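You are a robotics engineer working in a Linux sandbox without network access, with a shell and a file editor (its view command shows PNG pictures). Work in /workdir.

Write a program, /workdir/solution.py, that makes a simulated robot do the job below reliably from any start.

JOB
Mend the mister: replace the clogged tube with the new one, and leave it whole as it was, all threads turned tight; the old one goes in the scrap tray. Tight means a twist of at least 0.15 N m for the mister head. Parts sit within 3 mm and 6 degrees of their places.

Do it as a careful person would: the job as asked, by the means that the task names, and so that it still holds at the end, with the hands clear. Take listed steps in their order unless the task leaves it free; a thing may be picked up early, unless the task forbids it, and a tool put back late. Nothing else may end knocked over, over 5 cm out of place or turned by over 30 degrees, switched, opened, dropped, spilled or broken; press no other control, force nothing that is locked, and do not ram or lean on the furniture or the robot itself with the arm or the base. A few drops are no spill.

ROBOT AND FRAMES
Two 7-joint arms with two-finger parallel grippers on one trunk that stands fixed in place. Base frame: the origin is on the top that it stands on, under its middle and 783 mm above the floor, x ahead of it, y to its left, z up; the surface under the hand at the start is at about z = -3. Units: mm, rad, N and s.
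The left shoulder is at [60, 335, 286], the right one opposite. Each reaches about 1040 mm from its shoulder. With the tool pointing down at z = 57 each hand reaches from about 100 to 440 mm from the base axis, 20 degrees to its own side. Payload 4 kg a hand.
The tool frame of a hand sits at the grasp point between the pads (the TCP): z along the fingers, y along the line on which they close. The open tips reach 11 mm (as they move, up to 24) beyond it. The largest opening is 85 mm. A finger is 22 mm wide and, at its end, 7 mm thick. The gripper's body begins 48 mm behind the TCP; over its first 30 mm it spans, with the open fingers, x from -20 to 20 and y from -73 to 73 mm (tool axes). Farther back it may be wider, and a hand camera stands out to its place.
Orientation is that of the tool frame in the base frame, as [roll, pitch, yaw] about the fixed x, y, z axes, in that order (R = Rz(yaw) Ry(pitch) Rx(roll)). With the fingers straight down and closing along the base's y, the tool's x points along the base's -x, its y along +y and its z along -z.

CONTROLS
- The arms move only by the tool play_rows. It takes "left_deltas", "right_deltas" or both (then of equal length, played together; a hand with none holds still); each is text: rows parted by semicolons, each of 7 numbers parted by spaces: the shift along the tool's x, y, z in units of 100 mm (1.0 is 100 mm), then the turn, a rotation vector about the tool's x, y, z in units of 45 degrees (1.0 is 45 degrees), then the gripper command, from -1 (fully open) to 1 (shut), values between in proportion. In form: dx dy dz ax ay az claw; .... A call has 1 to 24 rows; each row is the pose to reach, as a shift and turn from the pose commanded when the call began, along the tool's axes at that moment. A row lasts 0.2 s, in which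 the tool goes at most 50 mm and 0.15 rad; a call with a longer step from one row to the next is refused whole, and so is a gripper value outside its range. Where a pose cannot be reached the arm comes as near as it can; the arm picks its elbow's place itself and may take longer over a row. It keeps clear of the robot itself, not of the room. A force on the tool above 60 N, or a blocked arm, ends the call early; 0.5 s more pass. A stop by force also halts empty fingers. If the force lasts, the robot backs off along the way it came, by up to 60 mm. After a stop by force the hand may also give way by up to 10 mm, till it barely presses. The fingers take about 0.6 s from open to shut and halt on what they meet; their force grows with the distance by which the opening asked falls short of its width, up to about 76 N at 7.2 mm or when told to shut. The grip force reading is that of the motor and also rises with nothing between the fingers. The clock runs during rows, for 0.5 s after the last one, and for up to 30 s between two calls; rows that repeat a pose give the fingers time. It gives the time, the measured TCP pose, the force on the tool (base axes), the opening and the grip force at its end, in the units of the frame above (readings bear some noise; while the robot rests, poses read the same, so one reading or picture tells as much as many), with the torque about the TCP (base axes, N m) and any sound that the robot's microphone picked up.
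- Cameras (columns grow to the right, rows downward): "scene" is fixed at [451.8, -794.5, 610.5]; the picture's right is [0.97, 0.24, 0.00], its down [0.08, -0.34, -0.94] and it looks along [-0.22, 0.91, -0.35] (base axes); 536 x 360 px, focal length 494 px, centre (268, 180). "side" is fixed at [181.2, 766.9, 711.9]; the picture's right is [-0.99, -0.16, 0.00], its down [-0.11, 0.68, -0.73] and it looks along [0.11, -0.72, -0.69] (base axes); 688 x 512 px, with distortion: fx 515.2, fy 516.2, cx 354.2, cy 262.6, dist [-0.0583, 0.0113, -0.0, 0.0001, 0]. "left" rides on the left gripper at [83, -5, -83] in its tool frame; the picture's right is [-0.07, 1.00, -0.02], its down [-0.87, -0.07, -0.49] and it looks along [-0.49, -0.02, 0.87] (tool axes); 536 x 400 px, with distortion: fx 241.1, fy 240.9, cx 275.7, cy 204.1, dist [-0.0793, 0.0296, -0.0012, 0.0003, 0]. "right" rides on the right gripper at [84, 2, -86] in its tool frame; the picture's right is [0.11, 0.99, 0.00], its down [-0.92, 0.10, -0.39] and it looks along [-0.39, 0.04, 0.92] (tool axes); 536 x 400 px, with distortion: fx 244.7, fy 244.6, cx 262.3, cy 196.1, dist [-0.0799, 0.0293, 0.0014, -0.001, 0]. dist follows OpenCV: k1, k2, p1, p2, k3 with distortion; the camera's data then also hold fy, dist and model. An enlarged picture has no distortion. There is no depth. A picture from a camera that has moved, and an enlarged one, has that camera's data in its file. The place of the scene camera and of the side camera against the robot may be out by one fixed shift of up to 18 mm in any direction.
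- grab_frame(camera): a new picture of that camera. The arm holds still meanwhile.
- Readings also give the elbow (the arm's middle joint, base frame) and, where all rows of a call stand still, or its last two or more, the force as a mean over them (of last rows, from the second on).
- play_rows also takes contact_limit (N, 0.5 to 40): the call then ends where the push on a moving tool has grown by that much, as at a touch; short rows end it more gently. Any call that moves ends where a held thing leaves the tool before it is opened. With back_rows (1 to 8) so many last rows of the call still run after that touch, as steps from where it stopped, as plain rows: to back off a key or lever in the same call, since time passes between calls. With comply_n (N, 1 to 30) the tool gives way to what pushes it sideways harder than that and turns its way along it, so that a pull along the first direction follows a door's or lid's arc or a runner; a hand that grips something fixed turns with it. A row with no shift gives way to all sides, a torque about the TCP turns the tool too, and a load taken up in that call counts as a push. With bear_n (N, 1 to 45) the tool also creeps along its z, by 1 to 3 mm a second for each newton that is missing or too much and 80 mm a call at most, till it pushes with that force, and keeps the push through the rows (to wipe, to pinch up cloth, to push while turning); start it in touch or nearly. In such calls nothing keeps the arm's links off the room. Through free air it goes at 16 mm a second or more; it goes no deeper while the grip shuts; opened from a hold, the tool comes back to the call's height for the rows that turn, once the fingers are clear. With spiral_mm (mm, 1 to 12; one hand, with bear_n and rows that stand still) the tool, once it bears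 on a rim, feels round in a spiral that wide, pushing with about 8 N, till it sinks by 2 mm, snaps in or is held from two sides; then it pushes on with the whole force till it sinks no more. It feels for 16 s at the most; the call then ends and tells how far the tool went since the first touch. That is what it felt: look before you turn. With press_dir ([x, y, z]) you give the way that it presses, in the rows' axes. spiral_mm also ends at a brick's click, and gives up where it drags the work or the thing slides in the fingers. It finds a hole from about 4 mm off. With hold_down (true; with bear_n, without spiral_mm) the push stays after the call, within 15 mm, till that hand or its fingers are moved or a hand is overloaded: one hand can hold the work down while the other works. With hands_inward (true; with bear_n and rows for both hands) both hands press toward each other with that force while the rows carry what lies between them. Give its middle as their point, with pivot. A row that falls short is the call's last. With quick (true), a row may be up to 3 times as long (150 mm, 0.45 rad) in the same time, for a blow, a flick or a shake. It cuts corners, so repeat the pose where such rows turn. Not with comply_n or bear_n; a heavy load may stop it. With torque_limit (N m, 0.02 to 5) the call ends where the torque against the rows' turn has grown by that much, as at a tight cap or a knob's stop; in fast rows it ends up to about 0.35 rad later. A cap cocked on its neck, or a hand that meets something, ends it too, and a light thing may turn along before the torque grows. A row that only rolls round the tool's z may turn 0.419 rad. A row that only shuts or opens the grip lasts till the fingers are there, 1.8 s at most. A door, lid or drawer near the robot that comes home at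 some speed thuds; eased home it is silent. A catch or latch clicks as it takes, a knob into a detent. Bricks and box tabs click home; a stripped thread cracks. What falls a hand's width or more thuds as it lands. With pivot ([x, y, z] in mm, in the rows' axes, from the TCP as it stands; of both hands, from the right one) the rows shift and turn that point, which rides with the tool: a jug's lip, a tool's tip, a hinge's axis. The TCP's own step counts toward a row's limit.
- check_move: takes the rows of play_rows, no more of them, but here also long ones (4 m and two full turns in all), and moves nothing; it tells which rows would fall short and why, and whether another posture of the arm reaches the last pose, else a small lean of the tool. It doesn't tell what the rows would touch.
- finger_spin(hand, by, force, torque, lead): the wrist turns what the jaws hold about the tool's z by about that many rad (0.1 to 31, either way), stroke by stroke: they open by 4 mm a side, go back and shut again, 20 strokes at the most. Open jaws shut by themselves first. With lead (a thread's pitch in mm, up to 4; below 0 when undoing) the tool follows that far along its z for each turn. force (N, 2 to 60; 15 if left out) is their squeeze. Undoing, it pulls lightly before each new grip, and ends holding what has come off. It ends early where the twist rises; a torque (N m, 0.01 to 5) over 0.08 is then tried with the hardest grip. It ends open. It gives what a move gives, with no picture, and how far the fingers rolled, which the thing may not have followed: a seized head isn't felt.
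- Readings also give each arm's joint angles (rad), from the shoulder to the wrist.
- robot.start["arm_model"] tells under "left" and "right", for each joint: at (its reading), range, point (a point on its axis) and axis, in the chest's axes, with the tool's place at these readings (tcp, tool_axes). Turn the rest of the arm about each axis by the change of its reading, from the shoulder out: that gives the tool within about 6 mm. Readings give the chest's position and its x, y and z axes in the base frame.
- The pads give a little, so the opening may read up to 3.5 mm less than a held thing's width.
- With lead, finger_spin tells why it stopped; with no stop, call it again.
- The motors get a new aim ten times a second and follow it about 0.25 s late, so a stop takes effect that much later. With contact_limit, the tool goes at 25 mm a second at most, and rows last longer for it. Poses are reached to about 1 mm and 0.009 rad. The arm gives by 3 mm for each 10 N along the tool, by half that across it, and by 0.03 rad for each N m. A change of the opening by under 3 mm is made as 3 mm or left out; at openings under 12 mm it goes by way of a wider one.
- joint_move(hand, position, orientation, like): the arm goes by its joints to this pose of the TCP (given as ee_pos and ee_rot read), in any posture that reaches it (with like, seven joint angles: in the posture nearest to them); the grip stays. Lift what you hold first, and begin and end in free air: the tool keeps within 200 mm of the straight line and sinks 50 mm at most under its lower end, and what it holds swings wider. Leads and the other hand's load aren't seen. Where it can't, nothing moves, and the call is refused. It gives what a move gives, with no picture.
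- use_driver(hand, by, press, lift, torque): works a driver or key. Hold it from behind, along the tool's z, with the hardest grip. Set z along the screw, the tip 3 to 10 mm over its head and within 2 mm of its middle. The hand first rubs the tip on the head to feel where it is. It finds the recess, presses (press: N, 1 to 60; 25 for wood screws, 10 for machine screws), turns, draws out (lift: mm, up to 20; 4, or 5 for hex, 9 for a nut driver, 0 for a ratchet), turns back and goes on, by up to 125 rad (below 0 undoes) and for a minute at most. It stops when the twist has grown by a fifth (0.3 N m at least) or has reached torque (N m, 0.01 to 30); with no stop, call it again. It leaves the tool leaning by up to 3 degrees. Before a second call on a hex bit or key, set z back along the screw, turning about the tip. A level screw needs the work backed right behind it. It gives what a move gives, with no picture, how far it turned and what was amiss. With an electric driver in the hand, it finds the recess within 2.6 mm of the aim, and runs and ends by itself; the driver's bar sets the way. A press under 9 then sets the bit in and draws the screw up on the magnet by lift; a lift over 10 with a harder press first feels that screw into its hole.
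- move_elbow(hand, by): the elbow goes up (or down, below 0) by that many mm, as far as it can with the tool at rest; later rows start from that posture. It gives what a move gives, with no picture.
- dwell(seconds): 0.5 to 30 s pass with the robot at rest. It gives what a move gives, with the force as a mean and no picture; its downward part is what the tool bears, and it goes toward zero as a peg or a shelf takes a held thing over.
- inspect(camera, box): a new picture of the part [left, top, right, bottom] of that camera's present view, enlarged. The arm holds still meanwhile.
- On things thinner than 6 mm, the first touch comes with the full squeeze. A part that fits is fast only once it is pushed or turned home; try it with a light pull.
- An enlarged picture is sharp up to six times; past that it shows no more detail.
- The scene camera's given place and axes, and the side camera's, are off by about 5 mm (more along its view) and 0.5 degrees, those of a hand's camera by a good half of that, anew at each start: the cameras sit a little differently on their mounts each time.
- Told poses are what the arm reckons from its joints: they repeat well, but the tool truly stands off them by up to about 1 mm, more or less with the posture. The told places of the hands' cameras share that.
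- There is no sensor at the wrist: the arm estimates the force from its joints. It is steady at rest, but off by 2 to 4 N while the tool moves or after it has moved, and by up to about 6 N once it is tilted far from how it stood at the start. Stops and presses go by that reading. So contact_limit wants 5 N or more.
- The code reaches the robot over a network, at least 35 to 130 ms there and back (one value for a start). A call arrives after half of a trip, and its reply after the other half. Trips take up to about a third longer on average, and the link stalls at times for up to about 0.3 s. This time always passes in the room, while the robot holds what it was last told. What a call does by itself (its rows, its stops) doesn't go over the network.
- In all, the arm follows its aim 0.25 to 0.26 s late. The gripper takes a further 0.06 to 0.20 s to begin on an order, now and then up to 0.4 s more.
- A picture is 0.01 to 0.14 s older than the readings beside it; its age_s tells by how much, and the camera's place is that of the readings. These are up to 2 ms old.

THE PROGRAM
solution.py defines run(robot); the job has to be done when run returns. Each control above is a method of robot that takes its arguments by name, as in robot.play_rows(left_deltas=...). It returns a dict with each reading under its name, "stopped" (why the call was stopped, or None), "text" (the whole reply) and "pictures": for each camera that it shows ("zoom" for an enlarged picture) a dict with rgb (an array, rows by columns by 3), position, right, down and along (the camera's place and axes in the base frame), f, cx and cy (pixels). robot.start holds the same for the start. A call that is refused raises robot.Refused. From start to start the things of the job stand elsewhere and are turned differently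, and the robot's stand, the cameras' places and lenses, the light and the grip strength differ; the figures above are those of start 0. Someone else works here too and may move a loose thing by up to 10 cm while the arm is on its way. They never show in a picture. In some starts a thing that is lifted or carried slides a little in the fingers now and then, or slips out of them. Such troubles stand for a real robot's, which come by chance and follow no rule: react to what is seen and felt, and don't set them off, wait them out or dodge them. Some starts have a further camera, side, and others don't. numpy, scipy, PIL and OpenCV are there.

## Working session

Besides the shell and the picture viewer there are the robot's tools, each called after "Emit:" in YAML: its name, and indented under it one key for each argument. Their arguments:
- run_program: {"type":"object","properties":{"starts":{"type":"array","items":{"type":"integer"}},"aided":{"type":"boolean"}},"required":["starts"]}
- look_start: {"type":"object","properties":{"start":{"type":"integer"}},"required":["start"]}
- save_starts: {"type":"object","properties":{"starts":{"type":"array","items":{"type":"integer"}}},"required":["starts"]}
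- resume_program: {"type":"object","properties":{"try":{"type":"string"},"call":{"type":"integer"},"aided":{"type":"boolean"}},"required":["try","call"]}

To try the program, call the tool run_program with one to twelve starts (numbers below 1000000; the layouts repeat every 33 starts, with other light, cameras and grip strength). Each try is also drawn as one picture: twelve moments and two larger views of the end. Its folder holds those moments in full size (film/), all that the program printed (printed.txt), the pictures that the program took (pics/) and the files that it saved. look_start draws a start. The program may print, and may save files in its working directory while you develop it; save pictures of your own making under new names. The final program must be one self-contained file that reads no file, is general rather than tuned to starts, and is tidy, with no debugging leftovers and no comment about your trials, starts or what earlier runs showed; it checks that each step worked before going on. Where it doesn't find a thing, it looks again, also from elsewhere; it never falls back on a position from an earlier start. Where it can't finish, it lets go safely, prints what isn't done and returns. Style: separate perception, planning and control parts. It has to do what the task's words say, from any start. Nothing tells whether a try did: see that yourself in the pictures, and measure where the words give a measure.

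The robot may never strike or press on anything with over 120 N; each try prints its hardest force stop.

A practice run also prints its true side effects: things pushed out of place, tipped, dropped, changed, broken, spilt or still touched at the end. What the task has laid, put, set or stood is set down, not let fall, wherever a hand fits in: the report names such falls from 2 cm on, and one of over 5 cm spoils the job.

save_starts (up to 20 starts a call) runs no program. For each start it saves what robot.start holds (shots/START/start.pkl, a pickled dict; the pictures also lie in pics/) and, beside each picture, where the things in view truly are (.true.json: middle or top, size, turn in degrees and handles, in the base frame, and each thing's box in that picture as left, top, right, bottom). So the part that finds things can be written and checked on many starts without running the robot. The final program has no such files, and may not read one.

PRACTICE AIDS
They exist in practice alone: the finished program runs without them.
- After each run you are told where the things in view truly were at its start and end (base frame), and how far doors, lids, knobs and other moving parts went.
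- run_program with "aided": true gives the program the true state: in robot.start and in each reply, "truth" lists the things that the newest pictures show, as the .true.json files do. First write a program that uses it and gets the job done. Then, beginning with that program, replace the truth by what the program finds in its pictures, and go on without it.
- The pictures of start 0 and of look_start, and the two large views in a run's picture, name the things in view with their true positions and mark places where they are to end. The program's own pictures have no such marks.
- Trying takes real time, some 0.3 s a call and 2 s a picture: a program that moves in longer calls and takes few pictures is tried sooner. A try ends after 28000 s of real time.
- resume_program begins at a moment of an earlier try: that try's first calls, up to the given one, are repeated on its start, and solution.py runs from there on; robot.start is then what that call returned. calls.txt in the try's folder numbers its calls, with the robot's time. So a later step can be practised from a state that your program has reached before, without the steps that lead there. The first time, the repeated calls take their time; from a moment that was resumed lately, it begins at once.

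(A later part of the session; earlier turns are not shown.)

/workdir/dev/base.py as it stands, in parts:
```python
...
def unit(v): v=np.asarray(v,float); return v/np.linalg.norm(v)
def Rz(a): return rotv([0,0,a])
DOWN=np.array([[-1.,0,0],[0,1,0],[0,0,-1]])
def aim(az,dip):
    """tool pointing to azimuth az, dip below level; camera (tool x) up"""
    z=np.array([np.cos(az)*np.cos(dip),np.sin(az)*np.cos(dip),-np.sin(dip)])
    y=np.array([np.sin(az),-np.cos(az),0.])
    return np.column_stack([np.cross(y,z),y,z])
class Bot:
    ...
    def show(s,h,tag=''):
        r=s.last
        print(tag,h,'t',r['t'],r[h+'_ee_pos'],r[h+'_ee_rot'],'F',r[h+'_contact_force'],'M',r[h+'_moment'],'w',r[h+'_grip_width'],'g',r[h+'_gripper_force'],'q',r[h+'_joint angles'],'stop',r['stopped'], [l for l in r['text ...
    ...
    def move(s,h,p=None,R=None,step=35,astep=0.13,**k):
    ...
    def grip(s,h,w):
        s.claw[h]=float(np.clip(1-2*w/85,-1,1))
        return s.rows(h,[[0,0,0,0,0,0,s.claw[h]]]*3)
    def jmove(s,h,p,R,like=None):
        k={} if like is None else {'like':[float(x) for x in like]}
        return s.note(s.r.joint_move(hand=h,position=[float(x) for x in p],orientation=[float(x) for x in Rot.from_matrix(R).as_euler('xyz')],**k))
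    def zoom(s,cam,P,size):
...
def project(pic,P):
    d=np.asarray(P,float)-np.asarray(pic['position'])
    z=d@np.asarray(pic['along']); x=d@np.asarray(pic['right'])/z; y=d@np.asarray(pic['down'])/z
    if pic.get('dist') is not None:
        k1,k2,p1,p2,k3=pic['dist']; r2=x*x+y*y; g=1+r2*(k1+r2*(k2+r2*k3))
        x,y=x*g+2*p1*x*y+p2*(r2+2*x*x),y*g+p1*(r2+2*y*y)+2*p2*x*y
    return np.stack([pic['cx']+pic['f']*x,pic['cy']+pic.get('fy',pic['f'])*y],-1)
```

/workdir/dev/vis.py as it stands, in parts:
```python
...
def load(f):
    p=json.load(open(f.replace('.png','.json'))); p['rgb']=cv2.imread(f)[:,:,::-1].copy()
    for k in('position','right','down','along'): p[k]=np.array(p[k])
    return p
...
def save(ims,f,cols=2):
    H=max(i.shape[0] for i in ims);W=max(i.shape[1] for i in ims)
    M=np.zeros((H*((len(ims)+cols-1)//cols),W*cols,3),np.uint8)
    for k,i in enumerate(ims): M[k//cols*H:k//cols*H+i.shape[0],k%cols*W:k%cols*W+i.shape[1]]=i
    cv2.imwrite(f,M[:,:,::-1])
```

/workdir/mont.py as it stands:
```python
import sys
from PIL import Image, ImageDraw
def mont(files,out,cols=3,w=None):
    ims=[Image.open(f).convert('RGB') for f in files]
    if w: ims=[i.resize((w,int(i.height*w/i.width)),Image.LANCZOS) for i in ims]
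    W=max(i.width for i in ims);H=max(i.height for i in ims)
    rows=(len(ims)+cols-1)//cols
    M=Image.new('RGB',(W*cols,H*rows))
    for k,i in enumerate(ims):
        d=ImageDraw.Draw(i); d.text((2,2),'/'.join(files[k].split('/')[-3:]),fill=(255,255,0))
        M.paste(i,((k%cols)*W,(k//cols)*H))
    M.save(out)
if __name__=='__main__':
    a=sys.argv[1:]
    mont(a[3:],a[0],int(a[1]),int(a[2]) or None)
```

View /tmp/m.png

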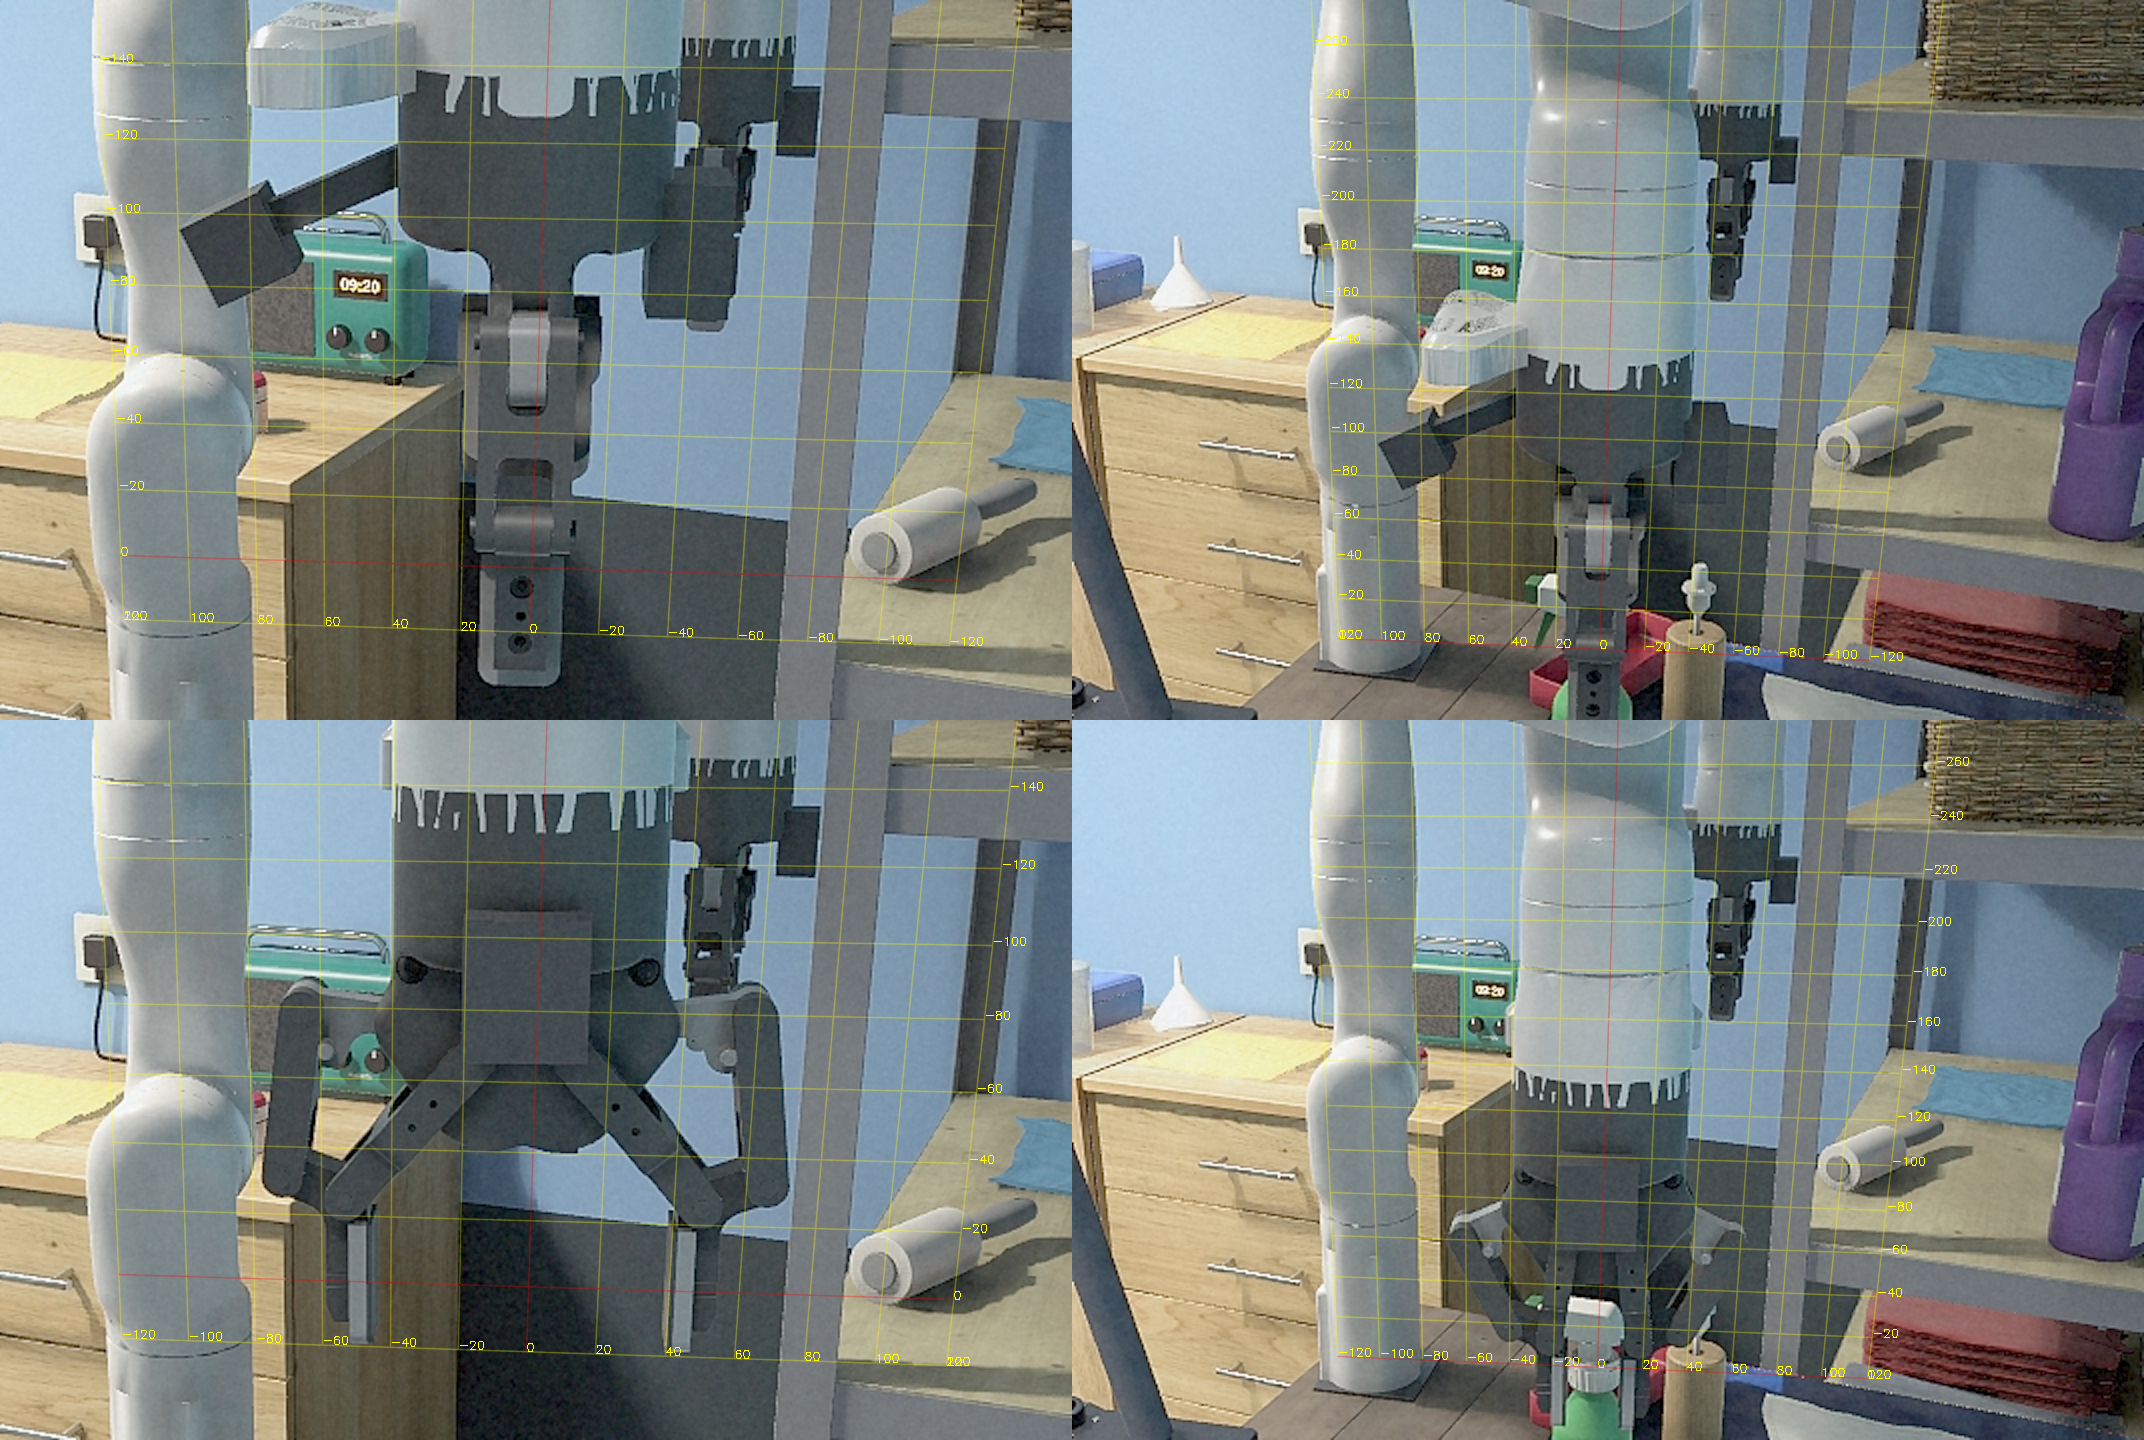

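View /tmp/m2.png

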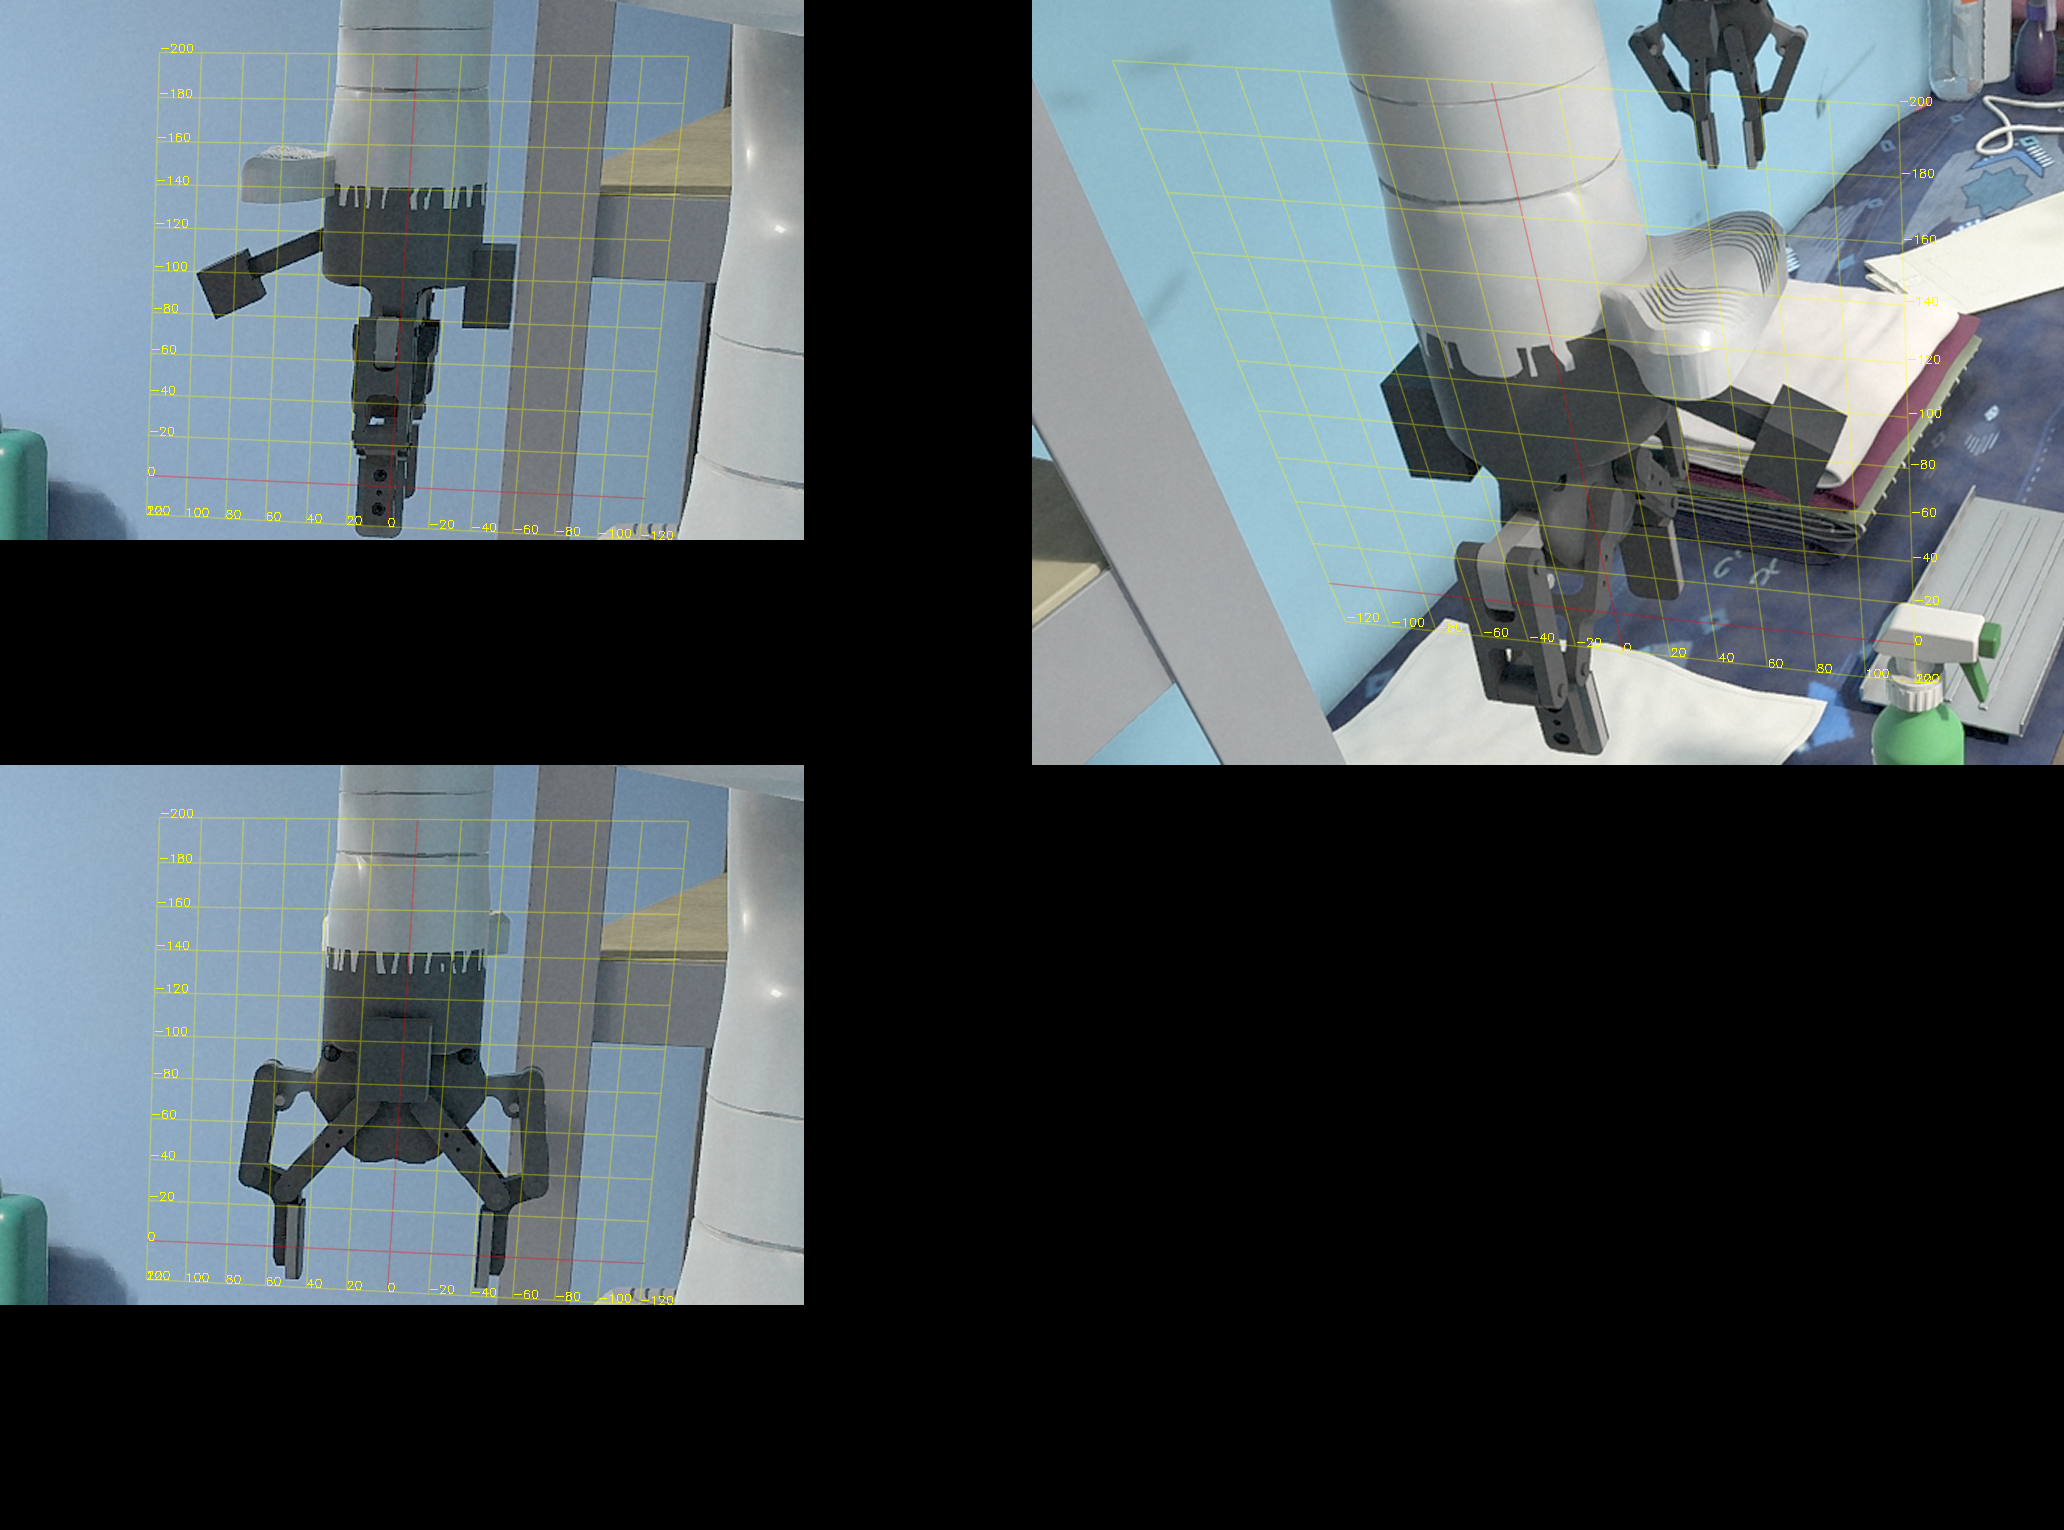

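```bash
cd /workdir; cat > dev/e2.py <<'E'
def run(robot):
    b=Bot(robot)
    B=np.array([310,132,-3.]); T=np.array([378,268,-3.])
    b.move('left',[330,391,420]); 
    az=np.radians(85); R=aim(az,np.radians(10)); u=np.array([np.cos(az),np.sin(az),0])
    b.move('right',[370,-50,330],Rz(0.7)@DOWN); b.show('right')
    try:
        b.jmove('right',B-u*90+[0,0,200],R); b.show('right','jm')
    except Exception as e: print(e)
    b.move('right',B-u*90+[0,0,80],R); b.show('right')
    b.zoom('right',B+[-15,0,155],100)
    b.zoom('right',B+[0,0,70],150)
    b.zoom('right',T+[0,0,125],80)
    b.zoom('right',T+[0,0,80],160)
    b.move('right',B-u*6+[0,0,75],R,step=15); b.show('right')
    b.grip('right',59); b.show('right')
    robot.grab_frame(camera='right')
    b.zoom('side',B+[0,0,120],260)
    Rh=Rz(np.radians(-5))@DOWN
    b.grip('left',45)
    b.move('left',B+[0,0,260],Rh); b.show('left')
    robot.grab_frame(camera='left')
    b.move('left',B+[0,0,183],Rh,step=15); b.show('left')
    b.zoom('side',B+[0,0,160],200)
    b.grip('left',0); b.show('left')
    b.zoom('side',B+[0,0,160],200)
    robot.grab_frame(camera='left')
    robot.grab_frame(camera='right')
E
cat dev/base.py dev/e2.py > solution.py
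```

```text
(no output)
```

Emit:
run_program:
  starts: [0]
  aided: true

```text
start 0: the program ran to its end; ended at 20 s after 26 calls; force stops 0; side effects: ms head is still touched; maroon wrap is still touched; cream shawl is still touched; picture: runs/005_start0/film.png
truly, at the start (base frame, mm): mister bottle middle [310.0, 132.0, 66.0], turned 161.0 degrees; new tube middle [378.0, 268.0, 78.0], turned -28.0 degrees; mister head middle [295.0, 134.0, 154.0], turned -5.0 degrees; scrap top [297.0, 335.0, 1.0], turned -116.0 degrees; tube holder middle [378.0, 268.0, 43.0], turned -114.0 degrees; scrap tray middle [297.0, 335.0, 13.0], turned -116.0 degrees; iron rest middle [287.0, -99.0, 11.0], turned -99.0 degrees; lid middle [756.0, 572.0, 382.0], turned -115.0 degrees; lint roller middle [549.0, 742.0, 141.0], turned -121.0 degrees; white napkin middle [600.0, 168.0, -2.0], its own corners [[439.0, 373.0, -2.0], [403.0, 27.0, -2.0], [743.0, -21.0, -1.0], [780.0, 324.0, -2.0]], 100% lying open
truly, at the end (base frame, mm): mister bottle middle [309.0, 132.0, 66.0], turned 161.0 degrees; new tube middle [378.0, 268.0, 78.0], turned -28.0 degrees; mister head middle [294.0, 134.0, 154.0], turned -5.0 degrees; scrap top [297.0, 335.0, 1.0], turned -116.0 degrees; iron rest middle [287.0, -99.0, 11.0], turned -99.0 degrees; tube holder middle [378.0, 268.0, 43.0], turned -114.0 degrees; scrap tray middle [297.0, 335.0, 13.0], turned -116.0 degrees; white napkin middle [600.0, 168.0, -2.0], its own corners [[439.0, 373.0, -2.0], [403.0, 27.0, -2.0], [743.0, -21.0, -1.0], [780.0, 324.0, -2.0]], 100% lying open; green scarf middle [517.0, -340.0, 50.0], its own corners [[432.0, -153.0, 47.0], [376.0, -493.0, 44.0], [381.0, -492.0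, 46.0], [437.0, -155.0, 49.0]], 28% lying open
.0, 79.3] [2.904, -1.362, 1.748] F [-1.6, 0.0, -1.2] M [0.11, -0.01, -0.13] w 85.1 g 0.0 q [-0.688, 2.14, -1.269, 2.405, -0.485, -0.49, 2.707] stop stopped in row 20 (right hand): the arm was blocked (upper arm on something outside); the commanded pose is now the measured one ["right joints allow a turn about the tool's z of: [5.934, -2.443]", 'the right upper arm leant on something, up to 71 N', 'hardest press of base, trunk or arm so far: 70 N', 'stops so far: 1', 'stopped in row 20 (right hand): the arm was blocked (upper arm on something outside); the commanded pose is now the measured one']
 right t 10.0 [311.3, 57.9, 75.9] [2.925, -1.358, 1.719] F [-1.9, -0.6, -2.2] M [0.37, -0.13, -0.12] w 85.1 g 0.0 q [-0.613, 2.142, -1.29, 2.372, -0.407, -0.515, 2.618] stop stopped in row 3 (right hand): the arm was blocked (upper arm on something outside); the commanded pose is now the measured one ["right joints allow a turn about the tool's z of: [5.76, -2.793]", 'the right upper arm leant on something, up to 45 N', 'hardest press of base, trunk or arm so far: 70 N', 'stops so far: 2', 'stopped in row 3 (right hand): the arm was blocked (upper arm on something outside); the commanded pose is now the measured one']
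 right t 11.3 [311.1, 58.0, 76.0] [2.925, -1.358, 1.719] F [-1.7, -1.0, -2.4] M [0.39, -0.12, -0.11] w 59.2 g 0.0 q [-0.613, 2.142, -1.29, 2.374, -0.407, -0.515, 2.618] stop None ["right joints allow a turn about the tool's z of: [5.76, -2.793]", 'hardest press of base, trunk or arm so far: 70 N', 'stops so far: 2']
 left t 16.3 [309.8, 132.2, 256.3] [3.138, 0.002, 3.052] F [-0.3, 2.7, -2.0] M [-0.38, 0.0, -0.06] w 45.2 g 0.0 q [-1.391, -0.644, -1.365, 1.916, -0.635, 1.412, -2.864] stop None ["left joints allow a turn about the tool's z of: [6.283, -0.698]", 'hardest press of base, trunk or arm so far: 70 N', 'stops so far: 2']
 left t 18.2 [310.4, 132.2, 180.2] [3.14, 0.003, 3.052] F [-0.3, -0.3, 0.6] M [-0.14, 0.02, 0.04] w 45.2 g 0.1 q [-1.492, -0.773, -1.47, 2.072, -0.81, 1.283, -2.702] stop None ["left joints allow a turn about the tool's z of: [6.283, -0.873]", 'hardest press of base, trunk or arm so far: 70 N', 'stops so far: 2']
 left t 19.8 [309.9, 132.3, 180.2] [-3.142, -0.003, 3.054] F [-1.3, -0.4, 0.4] M [0.02, -0.25, -0.08] w 25.6 g 75.8 q [-1.499, -0.773, -1.473, 2.068, -0.81, 1.29, -2.704] stop None ["left joints allow a turn about the tool's z of: [6.283, -0.873]", 'hardest press of base, trunk or arm so far: 70 N', 'stops so far: 2']
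```

```bash
cd /workdir; head -4 runs/005_start0/printed.txt; python3 mont.py /tmp/m.png 4 0 $(ls runs/005_start0/pics/*.png | grep -v 000_| head -16)
```

```text
 right t 3.0 [370.6, -50.7, 330.0] [3.14, 0.004, -2.44] F [-0.6, -1.7, -0.7] M [0.25, 0.05, 0.0] w 85.1 g 0.1 q [0.586, 0.265, -0.188, 1.48, 0.049, 1.398, 3.067] stop None ["right joints allow a turn about the tool's z of: [6.283, 0.0]"]
it found no way there; nothing moved
 right t 8.2 [304.4, 39.0, 79.3] [2.904, -1.362, 1.748] F [-1.6, 0.0, -1.2] M [0.11, -0.01, -0.13] w 85.1 g 0.0 q [-0.688, 2.14, -1.269, 2.405, -0.485, -0.49, 2.707] stop stopped in row 20 (right hand): the arm was blocked (upper arm on something outside); the commanded pose is now the measured one ["right joints allow a turn about the tool's z of: [5.934, -2.443]", 'the right upper arm leant on something, up to 71 N', 'hardest press of base, trunk or arm so far: 70 N', 'stops so far: 1', 'stopped in row 20 (right hand): the arm was blocked (upper arm on something outside); the commanded pose is now the measured one']
 right t 10.0 [311.3, 57.9, 75.9] [2.925, -1.358, 1.719] F [-1.9, -0.6, -2.2] M [0.37, -0.13, -0.12] w 85.1 g 0.0 q [-0.613, 2.142, -1.29, 2.372, -0.407, -0.515, 2.618] stop stopped in row 3 (right hand): the arm was blocked (upper arm on something outside); the commanded pose is now the measured one ["right joints allow a turn about the tool's z of: [5.76, -2.793]", 'the right upper arm leant on something, up to 45 N', 'hardest press of base, trunk or arm so far: 70 N', 'stops so far: 2', 'stopped in row 3 (right hand): the arm was blocked (upper arm on something outside); the commanded pose is now the measured one']
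```

View /tmp/m.png

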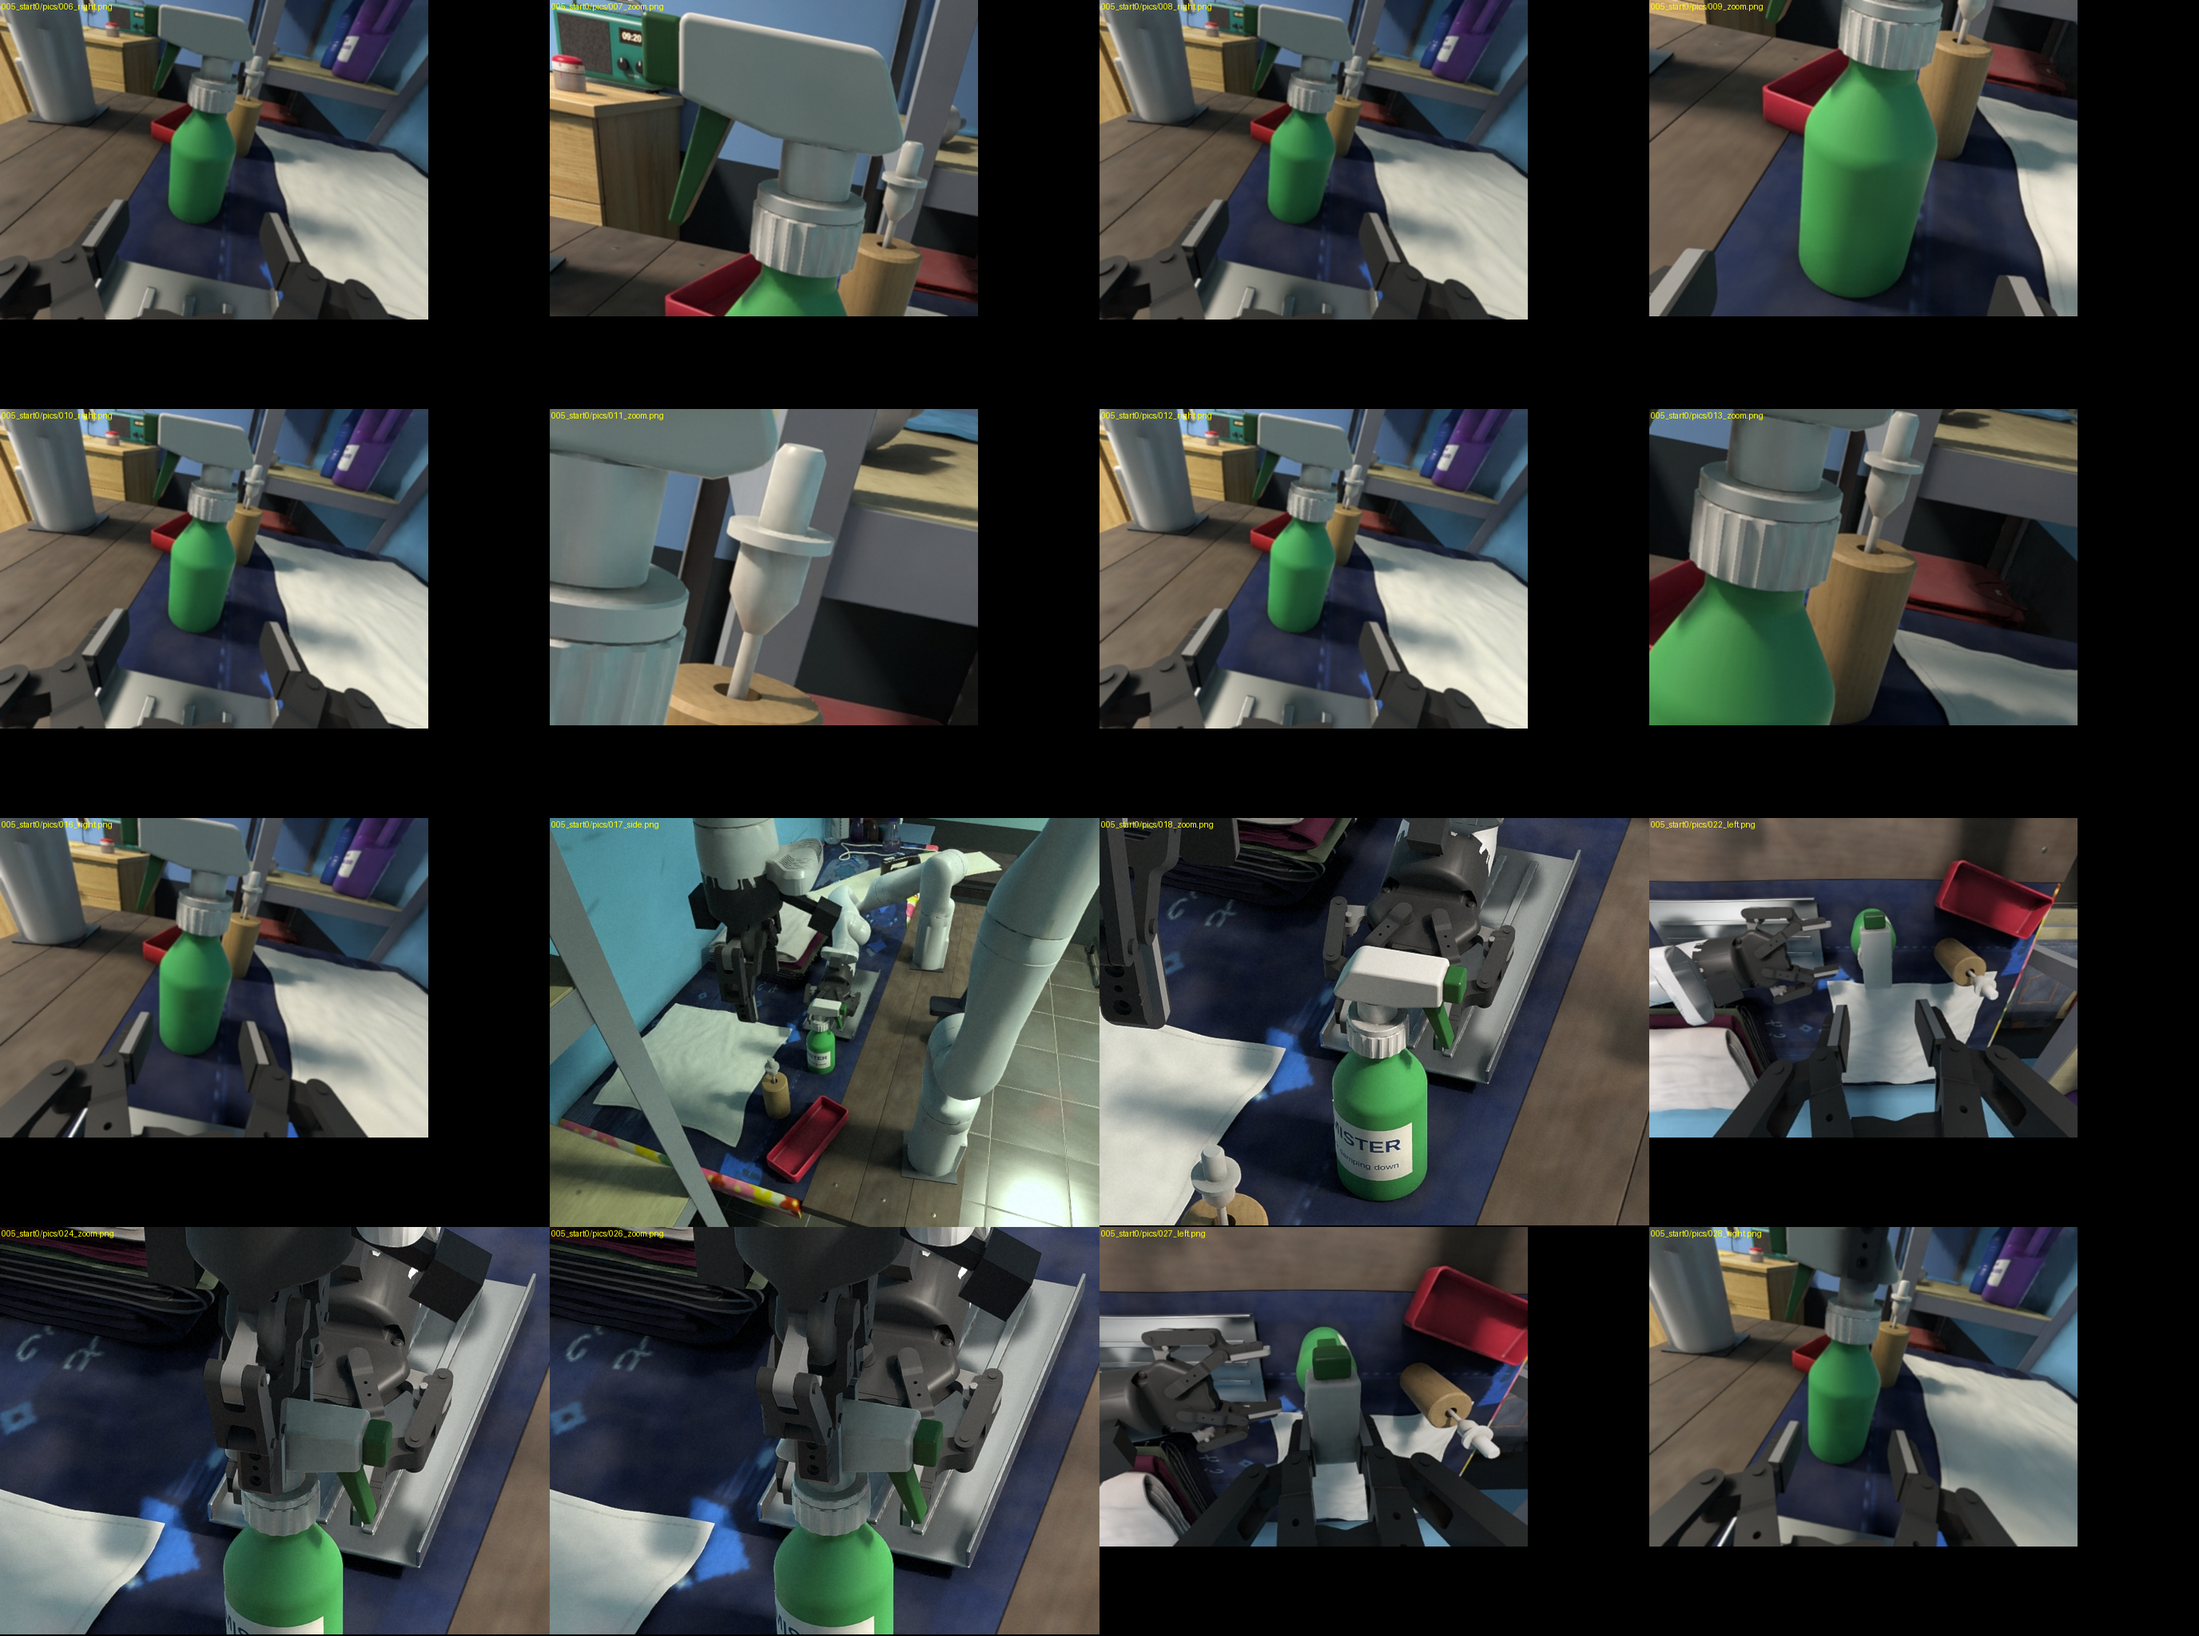

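```bash
cd /workdir; python3 - <<'E'
import sys,glob; sys.path.insert(0,'dev')
from vis import *
B=np.array([310,132,-3.]); T=np.array([378,268,-3.])
def rect(p,o,a,ra,rb,k):
    xs=np.arange(ra[0],ra[1],1/k); zs=np.arange(rb[1],rb[0],-1/k)
    X,Z=np.meshgrid(xs,zs)
    uv=project(p,o+X[...,None]*a+Z[...,None]*np.array([0,0,1.]))-0.5
    im=cv2.remap(p['rgb'],uv[...,0].astype('f4'),uv[...,1].astype('f4'),cv2.INTER_CUBIC)
    im=(255*(im/255.)**.7).astype(np.uint8); ov=im.copy()
    for x in range(ra[0],ra[1],5):
        cv2.line(ov,(int((x-ra[0])*k),0),(int((x-ra[0])*k),9999),(255,255,0) if x%10==0 else (0,255,255),1)
    for z in range(rb[0],rb[1],5):
        cv2.line(ov,(0,int((rb[1]-z)*k)),(9999,int((rb[1]-z)*k)),(255,255,0) if z%10==0 else (0,255,255),1)
    im=cv2.addWeighted(im,.75,ov,.25,0)
    for x in range(ra[0],ra[1],10): cv2.putText(im,str(x),(int((x-ra[0])*k),12),0,.45,(255,0,0))
    for z in range(rb[0],rb[1],10): cv2.putText(im,str(z),(0,int((rb[1]-z)*k)),0,.45,(255,0,0))
    return im
d='runs/005_start0/pics/'
p=load(d+'007_zoom.png'); a=Rz(np.radians(-5))[:,0]; n=Rz(np.radians(-5))[:,1]
def side(p,o):
    v=o-p['position']; return unit([v[1],-v[0],0])
ims=[rect(p,B-13*n,a,(-60,30),(110,200),10)]
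p=load(d+'009_zoom.png'); ims.append(rect(p,B,side(p,B),(-50,50),(-10,150),6))
p=load(d+'011_zoom.png'); ims.append(rect(p,T,side(p,T),(-30,30),(80,165),11))
save(ims,'/tmp/m.png',3)
E
```

```text
(no output)
```

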